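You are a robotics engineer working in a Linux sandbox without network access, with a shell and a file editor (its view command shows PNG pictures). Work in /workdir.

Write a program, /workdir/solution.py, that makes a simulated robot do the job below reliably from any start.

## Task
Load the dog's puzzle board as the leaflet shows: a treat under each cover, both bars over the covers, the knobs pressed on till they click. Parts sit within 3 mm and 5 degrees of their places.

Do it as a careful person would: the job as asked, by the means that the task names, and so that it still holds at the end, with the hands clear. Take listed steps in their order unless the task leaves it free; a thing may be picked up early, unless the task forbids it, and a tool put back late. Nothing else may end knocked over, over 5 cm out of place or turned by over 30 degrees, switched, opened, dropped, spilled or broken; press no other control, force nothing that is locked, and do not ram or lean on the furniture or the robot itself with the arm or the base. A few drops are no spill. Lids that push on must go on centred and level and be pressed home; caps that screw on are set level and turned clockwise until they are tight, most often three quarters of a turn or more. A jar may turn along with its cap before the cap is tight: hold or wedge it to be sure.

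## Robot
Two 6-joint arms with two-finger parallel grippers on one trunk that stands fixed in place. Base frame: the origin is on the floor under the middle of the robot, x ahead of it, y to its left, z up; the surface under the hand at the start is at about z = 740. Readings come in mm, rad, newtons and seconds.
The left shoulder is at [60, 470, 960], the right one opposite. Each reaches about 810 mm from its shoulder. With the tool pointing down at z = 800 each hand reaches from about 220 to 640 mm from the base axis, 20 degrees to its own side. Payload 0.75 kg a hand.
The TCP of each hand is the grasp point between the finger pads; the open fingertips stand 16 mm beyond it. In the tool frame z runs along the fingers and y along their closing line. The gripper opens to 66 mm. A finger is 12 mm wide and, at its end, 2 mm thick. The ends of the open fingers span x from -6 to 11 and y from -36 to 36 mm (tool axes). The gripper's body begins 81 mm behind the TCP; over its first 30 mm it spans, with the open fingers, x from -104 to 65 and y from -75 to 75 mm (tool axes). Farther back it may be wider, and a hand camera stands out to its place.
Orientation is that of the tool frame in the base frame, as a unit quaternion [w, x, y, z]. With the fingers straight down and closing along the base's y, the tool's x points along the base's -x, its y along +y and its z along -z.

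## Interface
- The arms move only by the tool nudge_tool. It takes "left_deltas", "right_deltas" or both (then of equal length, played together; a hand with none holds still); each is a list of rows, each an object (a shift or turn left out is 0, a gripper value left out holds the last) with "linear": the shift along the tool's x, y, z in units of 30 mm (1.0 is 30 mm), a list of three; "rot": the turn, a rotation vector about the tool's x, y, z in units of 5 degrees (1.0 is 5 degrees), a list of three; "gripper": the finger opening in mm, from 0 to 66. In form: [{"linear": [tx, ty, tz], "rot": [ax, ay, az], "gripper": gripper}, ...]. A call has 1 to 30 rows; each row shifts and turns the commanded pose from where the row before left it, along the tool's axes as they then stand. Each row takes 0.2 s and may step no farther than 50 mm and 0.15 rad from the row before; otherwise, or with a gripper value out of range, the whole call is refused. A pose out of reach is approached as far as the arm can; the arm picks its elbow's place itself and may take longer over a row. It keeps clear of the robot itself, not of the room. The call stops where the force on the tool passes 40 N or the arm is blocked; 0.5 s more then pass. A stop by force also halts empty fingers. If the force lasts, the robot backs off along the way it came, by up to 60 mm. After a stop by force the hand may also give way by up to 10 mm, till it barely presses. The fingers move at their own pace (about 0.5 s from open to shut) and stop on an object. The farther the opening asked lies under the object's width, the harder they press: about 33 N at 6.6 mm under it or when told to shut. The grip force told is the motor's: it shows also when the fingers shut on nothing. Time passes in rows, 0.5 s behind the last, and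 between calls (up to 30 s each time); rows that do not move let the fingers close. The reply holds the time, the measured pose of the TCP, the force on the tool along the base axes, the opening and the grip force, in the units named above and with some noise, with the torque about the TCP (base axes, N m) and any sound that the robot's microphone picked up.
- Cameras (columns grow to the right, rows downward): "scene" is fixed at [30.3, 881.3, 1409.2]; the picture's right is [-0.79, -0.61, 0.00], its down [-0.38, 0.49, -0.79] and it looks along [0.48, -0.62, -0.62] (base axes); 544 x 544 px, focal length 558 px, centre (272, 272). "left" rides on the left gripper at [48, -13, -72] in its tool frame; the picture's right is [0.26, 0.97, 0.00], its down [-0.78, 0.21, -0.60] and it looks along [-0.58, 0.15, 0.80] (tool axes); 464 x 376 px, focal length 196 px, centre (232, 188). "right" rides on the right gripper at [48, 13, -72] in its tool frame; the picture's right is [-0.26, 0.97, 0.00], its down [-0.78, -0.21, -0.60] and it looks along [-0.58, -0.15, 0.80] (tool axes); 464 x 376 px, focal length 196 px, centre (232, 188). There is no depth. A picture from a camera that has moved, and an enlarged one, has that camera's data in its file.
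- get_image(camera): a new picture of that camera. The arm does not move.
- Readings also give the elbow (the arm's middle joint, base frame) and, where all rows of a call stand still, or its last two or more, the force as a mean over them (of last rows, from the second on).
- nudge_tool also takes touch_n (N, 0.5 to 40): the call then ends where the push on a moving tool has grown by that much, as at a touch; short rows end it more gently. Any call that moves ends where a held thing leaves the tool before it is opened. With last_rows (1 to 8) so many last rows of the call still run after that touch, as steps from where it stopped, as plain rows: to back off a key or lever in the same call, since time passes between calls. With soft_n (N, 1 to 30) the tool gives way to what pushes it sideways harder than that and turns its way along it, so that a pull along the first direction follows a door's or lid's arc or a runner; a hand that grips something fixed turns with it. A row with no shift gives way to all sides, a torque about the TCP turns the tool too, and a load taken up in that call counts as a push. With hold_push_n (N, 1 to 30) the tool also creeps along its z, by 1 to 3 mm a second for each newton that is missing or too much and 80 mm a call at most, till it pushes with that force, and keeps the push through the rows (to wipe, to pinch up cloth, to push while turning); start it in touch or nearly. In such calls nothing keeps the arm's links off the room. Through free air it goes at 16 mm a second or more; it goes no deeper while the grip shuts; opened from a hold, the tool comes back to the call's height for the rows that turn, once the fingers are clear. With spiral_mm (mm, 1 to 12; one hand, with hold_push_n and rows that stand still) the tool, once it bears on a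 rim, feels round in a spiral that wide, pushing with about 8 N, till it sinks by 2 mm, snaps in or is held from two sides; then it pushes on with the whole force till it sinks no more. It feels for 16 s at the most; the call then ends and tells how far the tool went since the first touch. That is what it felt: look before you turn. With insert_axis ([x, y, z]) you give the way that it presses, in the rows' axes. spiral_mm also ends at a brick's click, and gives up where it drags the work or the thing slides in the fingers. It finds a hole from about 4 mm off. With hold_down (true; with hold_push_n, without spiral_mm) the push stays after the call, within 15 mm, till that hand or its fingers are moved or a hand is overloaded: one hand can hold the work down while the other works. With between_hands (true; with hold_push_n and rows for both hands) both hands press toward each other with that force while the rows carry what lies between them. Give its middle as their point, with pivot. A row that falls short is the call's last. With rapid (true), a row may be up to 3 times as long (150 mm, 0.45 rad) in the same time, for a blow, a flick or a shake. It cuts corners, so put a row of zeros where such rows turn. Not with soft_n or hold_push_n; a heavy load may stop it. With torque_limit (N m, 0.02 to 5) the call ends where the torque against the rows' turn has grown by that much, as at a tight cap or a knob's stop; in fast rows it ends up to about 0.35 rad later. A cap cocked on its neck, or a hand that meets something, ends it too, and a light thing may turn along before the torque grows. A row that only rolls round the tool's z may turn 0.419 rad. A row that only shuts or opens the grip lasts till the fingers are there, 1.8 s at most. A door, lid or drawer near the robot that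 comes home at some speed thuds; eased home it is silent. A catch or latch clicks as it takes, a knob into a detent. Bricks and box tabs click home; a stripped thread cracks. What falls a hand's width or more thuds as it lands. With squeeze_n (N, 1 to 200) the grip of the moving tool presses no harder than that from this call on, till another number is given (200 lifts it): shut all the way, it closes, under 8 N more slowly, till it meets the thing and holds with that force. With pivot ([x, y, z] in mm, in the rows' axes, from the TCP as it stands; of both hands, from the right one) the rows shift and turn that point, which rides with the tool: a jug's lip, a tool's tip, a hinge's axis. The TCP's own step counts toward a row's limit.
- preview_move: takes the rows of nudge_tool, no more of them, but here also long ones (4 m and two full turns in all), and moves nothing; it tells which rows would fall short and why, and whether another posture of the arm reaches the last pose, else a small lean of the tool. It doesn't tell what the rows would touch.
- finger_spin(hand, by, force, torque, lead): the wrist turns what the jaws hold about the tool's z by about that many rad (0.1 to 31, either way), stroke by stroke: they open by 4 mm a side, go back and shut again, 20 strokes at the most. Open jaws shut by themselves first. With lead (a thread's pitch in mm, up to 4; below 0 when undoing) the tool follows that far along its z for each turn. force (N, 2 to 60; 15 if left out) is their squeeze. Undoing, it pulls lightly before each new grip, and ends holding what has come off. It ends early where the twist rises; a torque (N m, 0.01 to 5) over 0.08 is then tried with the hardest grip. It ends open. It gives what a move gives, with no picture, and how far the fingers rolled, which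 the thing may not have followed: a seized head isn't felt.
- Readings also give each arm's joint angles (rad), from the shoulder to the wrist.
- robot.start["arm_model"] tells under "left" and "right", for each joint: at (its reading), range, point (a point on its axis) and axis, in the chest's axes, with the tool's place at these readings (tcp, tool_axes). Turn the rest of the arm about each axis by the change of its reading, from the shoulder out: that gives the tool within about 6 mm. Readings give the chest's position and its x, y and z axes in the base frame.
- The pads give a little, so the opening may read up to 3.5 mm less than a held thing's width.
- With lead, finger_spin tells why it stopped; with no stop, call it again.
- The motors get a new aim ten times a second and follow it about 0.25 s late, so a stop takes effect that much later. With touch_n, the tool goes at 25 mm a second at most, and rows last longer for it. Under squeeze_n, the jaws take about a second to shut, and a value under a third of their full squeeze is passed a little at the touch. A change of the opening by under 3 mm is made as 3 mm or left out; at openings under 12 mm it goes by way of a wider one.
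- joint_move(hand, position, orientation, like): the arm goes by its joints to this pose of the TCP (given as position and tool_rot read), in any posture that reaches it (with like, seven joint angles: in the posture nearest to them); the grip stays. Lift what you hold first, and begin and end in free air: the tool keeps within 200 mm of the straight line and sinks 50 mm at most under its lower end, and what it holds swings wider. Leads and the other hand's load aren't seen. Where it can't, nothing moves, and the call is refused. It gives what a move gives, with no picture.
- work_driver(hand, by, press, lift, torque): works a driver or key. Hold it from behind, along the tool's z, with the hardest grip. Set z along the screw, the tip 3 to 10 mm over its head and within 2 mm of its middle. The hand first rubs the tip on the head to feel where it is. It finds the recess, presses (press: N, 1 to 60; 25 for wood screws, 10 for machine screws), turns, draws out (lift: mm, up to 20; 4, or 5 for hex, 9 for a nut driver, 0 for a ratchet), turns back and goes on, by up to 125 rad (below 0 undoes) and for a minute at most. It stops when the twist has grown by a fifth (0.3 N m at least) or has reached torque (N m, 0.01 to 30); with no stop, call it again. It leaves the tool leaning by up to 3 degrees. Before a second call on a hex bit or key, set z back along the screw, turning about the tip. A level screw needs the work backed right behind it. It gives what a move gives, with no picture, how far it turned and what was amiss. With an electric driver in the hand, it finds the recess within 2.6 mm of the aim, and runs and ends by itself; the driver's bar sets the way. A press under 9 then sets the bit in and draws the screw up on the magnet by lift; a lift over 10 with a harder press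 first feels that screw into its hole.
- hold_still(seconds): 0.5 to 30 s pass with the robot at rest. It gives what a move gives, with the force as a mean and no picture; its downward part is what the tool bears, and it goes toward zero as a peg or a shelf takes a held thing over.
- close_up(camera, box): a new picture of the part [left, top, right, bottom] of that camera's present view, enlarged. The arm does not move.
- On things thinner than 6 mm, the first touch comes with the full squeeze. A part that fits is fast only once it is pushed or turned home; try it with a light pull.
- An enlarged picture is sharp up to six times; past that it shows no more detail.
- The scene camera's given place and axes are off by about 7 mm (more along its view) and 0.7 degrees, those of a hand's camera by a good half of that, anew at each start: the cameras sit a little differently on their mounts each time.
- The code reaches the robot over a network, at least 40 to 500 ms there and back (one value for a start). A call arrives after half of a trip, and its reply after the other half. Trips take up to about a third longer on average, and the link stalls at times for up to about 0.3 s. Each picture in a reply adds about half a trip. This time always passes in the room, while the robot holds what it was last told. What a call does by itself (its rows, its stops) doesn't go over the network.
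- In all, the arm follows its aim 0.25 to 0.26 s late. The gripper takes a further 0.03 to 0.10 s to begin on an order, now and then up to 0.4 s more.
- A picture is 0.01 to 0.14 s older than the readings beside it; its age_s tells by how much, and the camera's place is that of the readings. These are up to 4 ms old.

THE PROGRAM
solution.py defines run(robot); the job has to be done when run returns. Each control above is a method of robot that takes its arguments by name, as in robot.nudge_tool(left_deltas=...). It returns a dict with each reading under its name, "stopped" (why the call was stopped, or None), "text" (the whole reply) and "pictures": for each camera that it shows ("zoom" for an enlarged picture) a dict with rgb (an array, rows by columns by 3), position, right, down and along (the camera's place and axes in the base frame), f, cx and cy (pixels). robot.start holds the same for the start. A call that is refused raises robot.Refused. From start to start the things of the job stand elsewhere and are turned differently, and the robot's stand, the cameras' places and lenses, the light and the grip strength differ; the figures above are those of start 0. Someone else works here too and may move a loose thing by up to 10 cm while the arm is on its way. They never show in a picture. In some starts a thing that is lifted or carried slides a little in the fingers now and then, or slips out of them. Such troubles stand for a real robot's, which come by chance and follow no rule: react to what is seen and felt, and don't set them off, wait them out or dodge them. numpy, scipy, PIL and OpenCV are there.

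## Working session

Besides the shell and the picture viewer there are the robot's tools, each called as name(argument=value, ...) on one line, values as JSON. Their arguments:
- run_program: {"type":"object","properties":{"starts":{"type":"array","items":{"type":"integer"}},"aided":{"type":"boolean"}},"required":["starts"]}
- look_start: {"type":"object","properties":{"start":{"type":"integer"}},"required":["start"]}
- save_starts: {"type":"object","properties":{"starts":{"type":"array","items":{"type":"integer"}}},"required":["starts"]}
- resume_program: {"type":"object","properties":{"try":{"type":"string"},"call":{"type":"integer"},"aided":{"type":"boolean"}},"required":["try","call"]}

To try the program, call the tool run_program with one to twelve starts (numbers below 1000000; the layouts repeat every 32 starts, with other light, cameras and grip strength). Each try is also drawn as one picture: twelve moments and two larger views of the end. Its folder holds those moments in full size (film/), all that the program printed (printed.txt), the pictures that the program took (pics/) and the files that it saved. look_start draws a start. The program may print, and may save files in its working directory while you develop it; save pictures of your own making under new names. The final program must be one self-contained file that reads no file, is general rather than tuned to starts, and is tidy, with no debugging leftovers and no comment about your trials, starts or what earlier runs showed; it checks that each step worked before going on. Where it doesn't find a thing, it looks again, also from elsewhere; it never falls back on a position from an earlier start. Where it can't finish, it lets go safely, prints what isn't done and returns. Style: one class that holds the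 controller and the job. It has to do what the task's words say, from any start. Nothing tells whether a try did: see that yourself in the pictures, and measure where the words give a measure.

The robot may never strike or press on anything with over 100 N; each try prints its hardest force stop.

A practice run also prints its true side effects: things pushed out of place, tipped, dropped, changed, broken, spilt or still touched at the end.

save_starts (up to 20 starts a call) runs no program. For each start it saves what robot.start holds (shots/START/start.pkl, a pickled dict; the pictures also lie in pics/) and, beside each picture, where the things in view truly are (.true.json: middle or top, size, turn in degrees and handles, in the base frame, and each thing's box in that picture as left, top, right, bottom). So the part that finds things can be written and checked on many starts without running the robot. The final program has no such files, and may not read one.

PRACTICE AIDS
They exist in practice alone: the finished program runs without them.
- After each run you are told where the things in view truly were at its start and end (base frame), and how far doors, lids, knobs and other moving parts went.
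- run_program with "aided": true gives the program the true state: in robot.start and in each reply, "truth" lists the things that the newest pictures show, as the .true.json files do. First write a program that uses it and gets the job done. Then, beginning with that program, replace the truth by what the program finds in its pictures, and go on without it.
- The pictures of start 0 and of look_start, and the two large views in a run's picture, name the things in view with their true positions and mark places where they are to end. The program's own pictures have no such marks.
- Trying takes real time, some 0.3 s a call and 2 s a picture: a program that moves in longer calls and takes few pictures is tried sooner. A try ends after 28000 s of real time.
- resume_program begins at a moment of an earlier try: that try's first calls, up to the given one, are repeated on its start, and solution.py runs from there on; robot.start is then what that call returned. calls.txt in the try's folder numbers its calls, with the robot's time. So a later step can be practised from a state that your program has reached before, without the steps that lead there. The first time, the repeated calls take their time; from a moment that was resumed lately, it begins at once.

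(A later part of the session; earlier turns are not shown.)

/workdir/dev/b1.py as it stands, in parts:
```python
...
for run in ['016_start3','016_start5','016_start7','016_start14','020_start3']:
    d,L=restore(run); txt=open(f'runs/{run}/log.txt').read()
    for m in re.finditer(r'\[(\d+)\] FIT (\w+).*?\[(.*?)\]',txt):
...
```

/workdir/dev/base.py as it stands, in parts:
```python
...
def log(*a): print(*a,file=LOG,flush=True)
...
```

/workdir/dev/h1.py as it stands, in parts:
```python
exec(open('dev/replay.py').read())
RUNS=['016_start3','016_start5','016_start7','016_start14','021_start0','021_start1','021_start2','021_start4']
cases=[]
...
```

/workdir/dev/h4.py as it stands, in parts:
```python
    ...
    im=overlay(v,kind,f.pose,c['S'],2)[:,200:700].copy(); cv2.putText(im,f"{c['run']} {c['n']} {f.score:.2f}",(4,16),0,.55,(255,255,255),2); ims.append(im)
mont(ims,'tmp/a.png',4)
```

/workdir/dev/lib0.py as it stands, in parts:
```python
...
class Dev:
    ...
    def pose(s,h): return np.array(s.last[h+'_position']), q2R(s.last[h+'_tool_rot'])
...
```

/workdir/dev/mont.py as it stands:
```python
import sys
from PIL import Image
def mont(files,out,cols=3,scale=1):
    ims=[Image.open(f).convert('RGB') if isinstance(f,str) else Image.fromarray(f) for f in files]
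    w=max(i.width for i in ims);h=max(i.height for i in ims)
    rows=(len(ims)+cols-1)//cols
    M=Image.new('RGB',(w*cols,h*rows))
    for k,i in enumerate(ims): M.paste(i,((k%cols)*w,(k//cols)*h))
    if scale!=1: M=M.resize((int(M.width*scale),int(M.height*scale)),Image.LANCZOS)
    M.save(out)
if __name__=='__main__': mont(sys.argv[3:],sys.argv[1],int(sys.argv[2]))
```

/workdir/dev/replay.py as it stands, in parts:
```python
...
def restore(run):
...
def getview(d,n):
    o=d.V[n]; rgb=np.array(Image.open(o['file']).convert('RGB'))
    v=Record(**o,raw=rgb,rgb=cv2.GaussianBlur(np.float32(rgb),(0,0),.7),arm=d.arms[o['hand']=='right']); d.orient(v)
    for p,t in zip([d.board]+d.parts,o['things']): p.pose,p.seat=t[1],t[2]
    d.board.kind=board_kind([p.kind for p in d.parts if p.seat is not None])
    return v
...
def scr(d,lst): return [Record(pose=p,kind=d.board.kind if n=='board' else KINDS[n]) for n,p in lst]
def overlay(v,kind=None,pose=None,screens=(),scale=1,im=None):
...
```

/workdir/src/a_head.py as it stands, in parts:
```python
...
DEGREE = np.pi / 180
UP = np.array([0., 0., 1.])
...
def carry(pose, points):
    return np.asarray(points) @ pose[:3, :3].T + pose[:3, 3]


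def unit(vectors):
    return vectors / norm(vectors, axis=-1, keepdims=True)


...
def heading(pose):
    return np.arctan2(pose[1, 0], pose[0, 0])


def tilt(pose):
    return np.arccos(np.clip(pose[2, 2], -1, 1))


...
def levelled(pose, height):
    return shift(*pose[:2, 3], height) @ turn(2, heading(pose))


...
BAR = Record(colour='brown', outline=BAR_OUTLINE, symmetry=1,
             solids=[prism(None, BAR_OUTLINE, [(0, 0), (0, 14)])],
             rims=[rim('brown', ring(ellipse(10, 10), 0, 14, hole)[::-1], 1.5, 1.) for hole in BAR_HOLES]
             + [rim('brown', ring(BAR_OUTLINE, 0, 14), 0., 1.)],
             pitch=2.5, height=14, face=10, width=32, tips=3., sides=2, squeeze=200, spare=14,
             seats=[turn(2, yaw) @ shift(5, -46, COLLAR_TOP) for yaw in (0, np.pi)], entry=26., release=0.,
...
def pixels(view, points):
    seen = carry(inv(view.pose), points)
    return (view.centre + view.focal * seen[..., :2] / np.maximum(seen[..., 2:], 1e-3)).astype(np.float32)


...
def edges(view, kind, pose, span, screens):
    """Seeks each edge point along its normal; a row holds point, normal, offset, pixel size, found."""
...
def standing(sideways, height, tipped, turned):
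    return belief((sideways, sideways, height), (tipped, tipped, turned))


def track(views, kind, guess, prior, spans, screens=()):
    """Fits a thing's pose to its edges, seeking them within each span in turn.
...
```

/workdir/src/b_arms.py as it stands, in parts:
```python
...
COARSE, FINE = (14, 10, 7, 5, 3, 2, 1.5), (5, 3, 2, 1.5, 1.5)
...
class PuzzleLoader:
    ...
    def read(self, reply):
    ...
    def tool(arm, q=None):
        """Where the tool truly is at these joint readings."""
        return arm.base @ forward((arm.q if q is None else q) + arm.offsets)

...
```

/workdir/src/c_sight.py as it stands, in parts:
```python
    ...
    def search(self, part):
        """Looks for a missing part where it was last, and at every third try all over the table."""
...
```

```bash
cd /workdir && cat > dev/k1.py <<'E'
exec(open('dev/replay.py').read())
import re
np.set_printoptions(precision=1,floatmode='fixed')
for run in sys.argv[2:]:
    d,L=restore(run); P=[d.board]+d.parts; txt=open(f'runs/{run}/log.txt').read()
    for n,o in d.V.items():
        f={('b' if x[0]==0 else 'p'):x for x in o['fits']}
        if len(f)<2 or not o['truth'] or o['gap']>36: continue
        name=P[f['p'][0]].name
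        if not re.search(sys.argv[1],name) or f'[{n}] gauge' not in txt: continue
        T=o['truth']; T=T['things'] if isinstance(T,dict) else T
        B=[t for t in T if 'board' in t['name']]; C=[t for t in T if name in t['name']]
        if not B or not C: continue
        K=P[f['p'][0]].kind
        est=carry(f['p'][2],[0,0,K.height/2])-carry(f['b'][2],[0,0,35])
        c=min(C,key=lambda t:norm(np.subtract(t['centre'],B[0]['centre'])-est)); tr=np.subtract(c['centre'],B[0]['centre'])
        v=getview(d,n); tool=d.tool(v.arm,v.q); x=unit(tool[:3,0]*[1,1,0]); y=np.cross(UP,x)
        h=(inv(f['b'][2])@f['p'][2])[2,3]-K.seats[0][2,3]
        per=360/K.symmetry if K is not BAR else 180
        dy=((heading(f['p'][2])-heading(f['b'][2]))/DEGREE-(c['yaw']-B[0]['yaw'])+per/2)%per-per/2
        if h<K.entry+30: print(run[4:],n,f'{name:15} h {h:4.0f} true-est(x,y,z)',np.array([x,y,UP])@(tr-est),f'yaw {dy:5.1f} tilt est {tilt(f["p"][2])/DEGREE:.0f} true',c['tilt'])
E
python3 dev/k1.py cover 021_start0 021_start1 021_start2 021_start4 | awk '$6>15'
```

```text
start0 394 pentagon cover  h   23 true-est(x,y,z) [-0.5  3.2  0.2] yaw  -0.1 tilt est 0 true 0
start0 427 round cover     h   24 true-est(x,y,z) [ 0.1  0.4 -0.6] yaw  -7.2 tilt est 0 true 1
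start0 454 triangle cover  h   24 true-est(x,y,z) [-0.4  6.6 -0.7] yaw   0.2 tilt est 0 true 0
start0 483 oval cover      h   24 true-est(x,y,z) [-1.4  0.5 -2.8] yaw   1.1 tilt est 0 true 2
start0 515 oval cover      h   26 true-est(x,y,z) [-0.8  0.4 -0.1] yaw   2.4 tilt est 0 true 2
start0 546 hexagon cover   h   22 true-est(x,y,z) [-0.4  1.5  0.3] yaw  -0.4 tilt est 0 true 1
start0 608 square cover    h   27 true-est(x,y,z) [-1.9  0.1 -3.0] yaw  -0.9 tilt est 13 true 0
start1 296 pentagon cover  h   24 true-est(x,y,z) [ 2.4  1.2 -0.5] yaw   0.1 tilt est 1 true 1
start1 328 oval cover      h   23 true-est(x,y,z) [-0.8 -0.1 -1.3] yaw   1.8 tilt est 1 true 1
start1 359 oval cover      h   20 true-est(x,y,z) [ 0.1  0.8 -2.7] yaw   4.3 tilt est 6 true 2
start1 392 round cover     h   22 true-est(x,y,z) [-0.1  0.9 -0.7] yaw   6.4 tilt est 1 true 1
start1 423 triangle cover  h   21 true-est(x,y,z) [-6.7 -1.6 -1.1] yaw  -0.4 tilt est 1 true 1
start1 457 hexagon cover   h   25 true-est(x,y,z) [-0.4  0.0  0.7] yaw  -1.0 tilt est 1 true 0
start1 496 square cover    h   24 true-est(x,y,z) [2.8 2.7 2.5] yaw  -0.0 tilt est 0 true 3
start2 318 round cover     h   25 true-est(x,y,z) [-0.2  0.6 -0.8] yaw   5.0 tilt est 0 true 1
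start2 333 round cover     h   25 true-est(x,y,z) [ 0.2  0.3 -2.9] yaw   5.1 tilt est 0 true 7
start2 369 pentagon cover  h   26 true-est(x,y,z) [ 1.1 -2.0 -0.9] yaw  -0.5 tilt est 0 true 1
start2 398 square cover    h   24 true-est(x,y,z) [ 1.1 -0.1 -1.2] yaw  -0.2 tilt est 0 true 1
start2 426 hexagon cover   h   26 true-est(x,y,z) [-0.2 -0.1  0.4] yaw  -0.3 tilt est 0 true 0
start2 455 oval cover      h   24 true-est(x,y,z) [-1.5  0.0 -1.3] yaw  -0.0 tilt est 0 true 1
start2 519 triangle cover  h   24 true-est(x,y,z) [-0.7  6.0  0.3] yaw   0.3 tilt est 0 true 2
start4 246 hexagon cover   h   24 true-est(x,y,z) [-1.2  0.4 -0.4] yaw   0.1 tilt est 0 true 1
start4 275 triangle cover  h   25 true-est(x,y,z) [ 4.6 -2.7 -1.0] yaw  -0.0 tilt est 0 true 0
start4 308 pentagon cover  h   24 true-est(x,y,z) [-4.9 -0.9 -0.5] yaw  -0.5 tilt est 0 true 1
start4 321 pentagon cover  h   24 true-est(x,y,z) [-4.5 -0.3 -2.1] yaw   0.1 tilt est 0 true 4
start4 353 square cover    h   20 true-est(x,y,z) [ 0.8 -0.1  0.0] yaw  -0.4 tilt est 0 true 1
start4 385 round cover     h   26 true-est(x,y,z) [-1.5 -0.4 -0.7] yaw   6.1 tilt est 0 true 1
start4 399 round cover     h   26 true-est(x,y,z) [ 3.3 -0.9 -1.7] yaw   7.2 tilt est 0 true 18
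start4 464 oval cover      h   26 true-est(x,y,z) [-3.9  0.0 -1.8] yaw  -0.3 tilt est 3 true 0
start4 479 oval cover      h   23 true-est(x,y,z) [-2.4 -0.5 -3.6] yaw   0.7 tilt est 0 true 5
start4 511 oval cover      h   24 true-est(x,y,z) [-2.2 -0.1 -5.9] yaw  -2.3 tilt est 0 true 3
start4 523 oval cover      h   23 true-est(x,y,z) [-2.4 -0.3 -3.1] yaw  -0.6 tilt est 0 true 2
start4 535 oval cover      h   25 true-est(x,y,z) [-2.5 -0.3 -3.0] yaw   1.0 tilt est 0 true 2
start4 575 oval cover      h   23 true-est(x,y,z) [-2.1  0.6  0.2] yaw  -1.1 tilt est 0 true 1
```

```bash
cd /workdir && sed -n '/^\[460\] FIT/,/^\[495\]/p' runs/021_start4/log.txt | grep -E "trim|refit board|gauge" | cut -c1-130 | head -26; sed -n '/^\[292\] FIT/,/RESULT/p' runs/021_start1/log.txt | grep -E "trim" | cut -c1-130;  sed -n '/^\[453\] FIT/,/RESULT/p' runs/021_start1/log.txt | grep -E "trim" | cut -c1-130
```

```text
   [462] gauge  oval cover 0.92 [-0.3 -0.3 -0.4  0.3 -0.2 -0.1] 0.90 [-0.8 -0.2 -1.7  0.4  2.3 -0.5]
   [462] refit board True score 0.96 share 0.59 n1 moved [-1.9 -0.2 -0.7 -0.1 -0.0  0.1] z -0.7
   [464] gauge SLID oval cover 0.70 [ 0.2 -0.4 -0.4  0.2 -0.0  0.5] 0.78 [ 1.3 -0.3 -1.2  0.4 -3.2  0.3]
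   [464] refit board True score 0.91 share 0.46 n1 moved [-0.1  0.2 -0.2 -0.1 -0.0 -0.1] z -0.9
      [465] trim [ 1.7  0.3 -6.5  3.1 -0.3  0.3] -> [-1.4 -1.7  0.2 -0.1  0.2 -0.1] F [-1.0  6.0  1.0]
      [466] trim [-1.4 -1.7 -6.3 -0.1  0.2 -0.1] -> [ 1.3  0.6  0.7  0.1 -0.5  0.3] F [-2.0  7.0  2.0]
      [467] trim [ 1.3  0.6  0.0  0.1 -0.5  0.3] -> [-0.9  1.4 -0.1  0.2  0.1 -0.4] F [-2.0  4.0  0.0]
      [468] trim [-0.9  1.4  0.0  0.2  0.1 -0.4] -> [-0.2  1.5 -0.0  0.2 -0.1  0.2] F [-1.0  2.0  1.0]
      [469] trim [-0.2  1.5  0.0  0.2 -0.1  0.2] -> [-0.3 -1.1 -0.2 -0.4 -0.1 -0.2] F [-0.0  2.0  1.0]
      [470] trim [-0.3 -1.1  0.0 -0.4 -0.1 -0.2] -> [-0.1 -0.5  0.2 -0.3 -0.1  0.0] F [-1.0  3.0  1.0]
      [471] trim [-0.1 -0.5 -6.2 -0.3 -0.1  0.0] -> [-0.8 -0.2 -5.2 -0.2 -0.2  0.6] F [-1.0  6.0  8.0]
   [474] gauge SLID oval cover 0.62 [-0.3 -0.0 -0.5 -0.0 -0.1  0.4] 0.79 [ 1.0 -0.2 -3.9  0.2 -3.2  0.1]
   [474] refit board True score 0.81 share 0.41 n2 moved [-0.3 -0.5 -0.1 -0.0  0.0  0.0] z -1.0
   [477] gauge  oval cover 0.83 [-1.8  0.1  0.5 -0.1 -0.9  0.7] 0.90 [-1.8 -0.1  1.8  0.1 -4.7  2.4]
   [477] refit board True score 0.97 share 0.58 n1 moved [ 0.5  0.2 -0.7 -0.0 -0.0 -0.0] z -0.7
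   [479] gauge  oval cover 1.00 [-1.5  0.0  0.2 -0.1 -0.7  0.0] 1.00 [-0.2  0.0  1.9  0.0 -7.2  0.5]
   [479] refit board True score 0.99 share 0.45 n1 moved [-0.3  0.1 -0.1 -0.0 -0.0  0.0] z -0.8
      [480] trim [ 2.3 -2.4 -9.7 -0.2 -0.2 -0.7] -> [-2.3 -0.8 -0.8  0.2  0.1  0.2] F [ 0.0 -1.0  1.0]
      [481] trim [-2.3 -0.8  0.0  0.2  0.1  0.2] -> [-1.5 -0.6  0.3  0.2 -0.1  0.1] F [-0.0  0.0  1.0]
      [482] trim [-1.5 -0.6  0.0  0.2 -0.1  0.1] -> [ 0.5 -0.0  0.4  0.4 -0.6 -0.2] F [-1.0  2.0  0.0]
      [483] trim [ 0.5 -0.0 -6.6  0.4 -0.6 -0.2] -> [-0.2 -0.6 -3.0  0.2 -0.6  0.1] F [-2.0  3.0  6.0]
      [484] trim [-0.2 -0.6 -9.6  0.2 -0.6  0.1] -> [-0.7 -0.3 -5.4 -0.2  0.3 -0.1] F [-3.0 10.0 15.0]
   [487] gauge  oval cover 0.55 [ 0.9  0.6 -0.5 -0.3  0.4  0.8] 0.69 [ 1.9 -0.2 -3.9  0.1  0.9  2.9]
   [487] refit board True score 0.70 share 0.33 n2 moved [ 0.8  0.5  0.0 -0.1  0.0 -0.6] z -0.8
   [493] refit board True score 0.95 share 1.11 n1 moved [-0.7 -0.6 -0.8 -0.2 -0.1  0.5] z -0.8
   [495] refit board True score 0.93 share 1.28 n1 moved [ 0.7  0.4 -0.8 -0.1 -0.2  0.1] z -0.8
      [297] trim [  1.0   0.7 -10.6  -0.4   0.2  -0.1] -> [-1.7 -0.7  0.2 -0.1 -0.3 -0.0] F [ 1.0 -1.0  2.0]
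      [298] trim [-1.7 -0.7  0.0 -0.1 -0.3 -0.0] -> [ 2.2 -3.6  2.2 -1.2 -0.9  0.0] F [-1.0  2.0  1.0]
      [299] trim [ 2.2 -3.6  0.0 -1.2 -0.9  0.0] -> [ 1.9  1.4  0.2 -0.1 -0.5 -0.0] F [-2.0  3.0  1.0]
      [300] trim [ 1.9  1.4  2.6 -0.1 -0.5 -0.0] -> [-0.9  0.4 -1.2 -0.4  0.2  0.2] F [ 0.0 -2.0 -2.0]
      [301] trim [-0.9  0.4 -7.1 -0.4  0.2  0.2] -> [-1.2  1.7 -2.3 -0.1  0.2 -0.2] F [0.0 0.0 1.0]
      [302] trim [-1.2  1.7 -9.3 -0.1  0.2 -0.2] -> [-1.2  1.4 -7.8 -0.2  0.2  0.0] F [-2.0  4.0 13.0]
      [458] trim [ 0.5  0.9 -5.8 -0.3 -0.6 -0.0] -> [ 0.2 -2.1  2.2 -0.9 -0.6 -0.3] F [0.0 0.0 1.0]
      [459] trim [ 0.2 -2.1 -3.5 -0.9 -0.6 -0.3] -> [ 2.3 -2.0  2.9 -0.9 -1.2  0.0] F [-4.0  3.0  0.0]
      [460] trim [ 2.3 -2.0  2.9 -0.9 -1.2  0.0] -> [-1.7  1.0 -1.9 -0.1 -0.0  0.2] F [ 5.0 -4.0 -1.0]
      [461] trim [-1.7  1.0  0.0 -0.1 -0.0  0.2] -> [ 0.0  1.7 -0.5  0.2 -0.4 -0.2] F [ 7.0 -5.0 -2.0]
      [462] trim [ 0.0  1.7  0.0  0.2 -0.4 -0.2] -> [ 1.2 -3.0  0.3 -0.9 -0.6  0.0] F [ 2.0 -2.0 -1.0]
      [463] trim [ 1.2 -3.0  0.0 -0.9 -0.6  0.0] -> [-1.0  1.1 -0.6  0.0 -0.1 -0.1] F [ 4.0 -3.0 -1.0]
      [464] trim [-1.0  1.1 -2.8  0.0 -0.1 -0.1] -> [ 1.1 -0.8  1.5 -0.5 -0.7  0.2] F [-2.0  2.0  0.0]
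      [465] trim [ 1.1 -0.8  0.0 -0.5 -0.7  0.2] -> [-1.5  0.5  1.5 -0.2 -0.1 -0.1] F [ 0.0 -1.0  2.0]
      [466] trim [-1.5  0.5  2.9 -0.2 -0.1 -0.1] -> [ 1.7  0.7 -0.5 -0.1 -0.8  0.3] F [ 3.0 -4.0 -2.0]
      [467] trim [ 1.7  0.7 -6.7 -0.1 -0.8  0.3] -> [-1.0 -0.4 -0.5 -0.4 -0.3 -0.2] F [-2.0  1.0  1.0]
      [468] trim [ 0.0  0.0 -7.2  0.0 -0.0 -0.0] -> [-0.2  0.3 -6.2  0.1  0.1  0.0] F [-4.0  3.0 12.0]
```

```bash
cd /workdir && cat > dev/k2.py <<'E'
exec(open('dev/replay.py').read())
ims=[]
for a in sys.argv[1:]:
    run,ns=a.split(':'); d,L=restore(run); P=[d.board]+d.parts
    for n in map(int,ns.split(',')):
        v=getview(d,n); k,g,p,_,sc=next(f for f in v.fits if f[0])
        im=overlay(v,P[k].kind,g,scr(d,sc),3); c=np.int32(pixels(v,carry(g,[0,0,8]))*3)
        im=im[max(c[1]-220,0):c[1]+180,c[0]-230:c[0]+230].copy(); cv2.putText(im,f'{run[4:]} {n}',(4,16),0,.55,(255,255,255),2); ims.append(im)
mont(ims,'tmp/a.png',4)
E
python3 dev/k2.py 021_start0:604,606,608,479 021_start4:460,462,464,575
```

```text
(no output)
```

View /workdir/tmp/a.png

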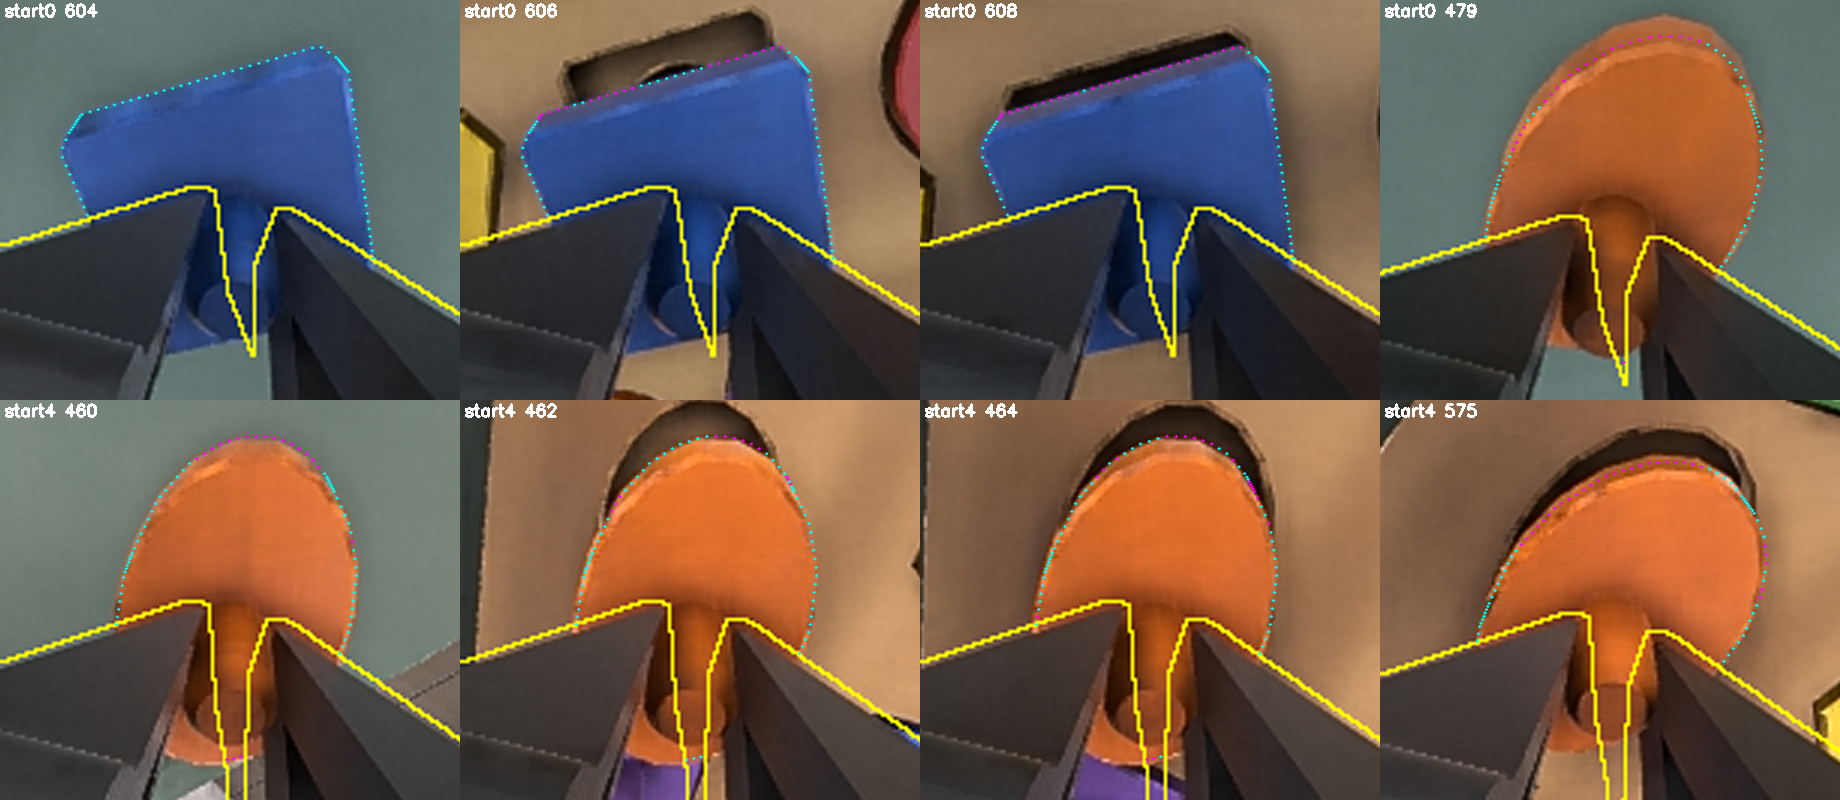

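```bash
cd /workdir && cat > dev/k3.py <<'E'
exec(open('dev/replay.py').read())
np.set_printoptions(precision=1,floatmode='fixed')
R={}
for run in ['021_start0','021_start1','021_start2','021_start4','016_start3','016_start5','016_start7','016_start14']:
    d,L=restore(run); P=[d.board]+d.parts
    for n,o in d.V.items():
        for k,g,p,_,sc in o['fits']:
            if 7<=k<=12 and o['gap']>20 and abs(p[2,3]-d.table)<4:
                v=getview(d,n); K=P[k].kind; S=scr(d,sc)
                f=track([v],K,levelled(p,d.table),standing(5,1.,.3,5),FINE,S)
                E=edges(v,K,f.pose,1.5,S); E=E[E[:,8]>0]
                R.setdefault(P[k].name,[]).append((E,f.pose[2,3]-d.table,f.score,norm((v.pose-p)[:3,3])))
for name,rs in R.items():
    E=np.vstack([r[0] for r in rs]); print(name,len(rs),'z',np.mean([r[1] for r in rs]).round(2),'score',np.mean([r[2] for r in rs]).round(2))
    ang=np.degrees(np.arctan2(abs(E[:,1]),abs(E[:,0]))); out=norm(E[:,:2],axis=1)>10
    for lab,m in (('top',out&(E[:,2]>6)),('bot',out&(E[:,2]<6))):
        print('   ',lab,np.array([np.median(E[m&(ang>=a)&(ang<a+10),6]) if (m&(ang>=a)&(ang<a+10)).sum()>5 else np.nan for a in range(0,90,10)]),m.sum())
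    print('    stem',np.median(E[~out,6]).round(2),(~out).sum())
E
python3 dev/k3.py
```

```text
pentagon cover 18 z 0.12 score 0.93
    top [ 0.1 -0.1  0.1  0.1  0.0 -0.0  0.1  0.1  0.1] 1297
    bot [-0.0 -0.1  0.1 -0.0  0.0 -0.0 -0.1  0.1 -0.0] 838
    stem nan 0
round cover 15 z 0.27 score 0.94
    top [ 0.1  0.0 -0.0  0.0  0.0  0.1  0.1  0.1  0.2] 1106
    bot [-0.6 -0.2 -0.1  0.0  0.1  0.0  0.0  0.1  0.1] 650
    stem -0.22 10
triangle cover 17 z 0.05 score 0.98
    top [ 0.0  0.0 -0.0 -0.0  0.1  0.1  0.0  0.1  0.0] 1405
    bot [ 0.1  0.0 -0.1 -0.0  0.0  0.0  0.0  0.0 -0.1] 746
    stem -0.45 69
oval cover 20 z -0.05 score 0.92
    top [-0.1 -0.1  0.0  0.0  0.1  0.1  0.2  0.1  0.2] 1406
    bot [-0.3 -0.1 -0.2 -0.0  0.1  0.1  0.2  0.0  0.1] 860
    stem -0.33 62
hexagon cover 16 z -0.14 score 0.99
    top [-0.0  0.0  0.1  0.0  0.0 -0.0 -0.1  0.0  0.1] 1200
    bot [-0.1  0.0  0.0  0.0 -0.0 -0.1 -0.1  0.0  0.1] 837
    stem -0.21 31
square cover 18 z 0.06 score 1.0
    top [ 0.1  0.0 -0.0 -0.1 -0.0  0.0  0.1  0.1  0.1] 1270
    bot [ 0.0  0.0  0.0 -0.0 -0.1 -0.0  0.0  0.0  0.1] 972
    stem -0.32 77
numpy/_core/fromnumeric.py:3860: RuntimeWarning: Mean of empty slice.
  return _methods._mean(a, axis=axis, dtype=dtype,
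numpy/_core/_methods.py:144: RuntimeWarning: invalid value encountered in scalar divide
  ret = ret.dtype.type(ret / rcount)
```

```bash
cd /workdir && ls && wc -l src/*.py && cat build.sh && ls runs | tail -20
```

```text
build.sh
dev
old
pics
runs
shots
solution.py
src
start0
tmp
  467 src/a_head.py
  221 src/b_arms.py
  294 src/c_sight.py
  147 src/d_plan.py
  267 src/e_job.py
 1396 total
#!/bin/bash
cat src/*.py dev/state.py dev/base.py dev/tail_${1:-job}.py > solution.py && python3 -c "import ast;ast.parse(open('solution.py').read())" && wc -l solution.py
011_start8
012_start10
012_start7
013_start10
014_start10
014_start4
015_start10
015_start4
016_start14
016_start3
016_start5
016_start7
017_start7
018_start7
019_start3
020_start3
021_start0
021_start1
021_start2
021_start4
```

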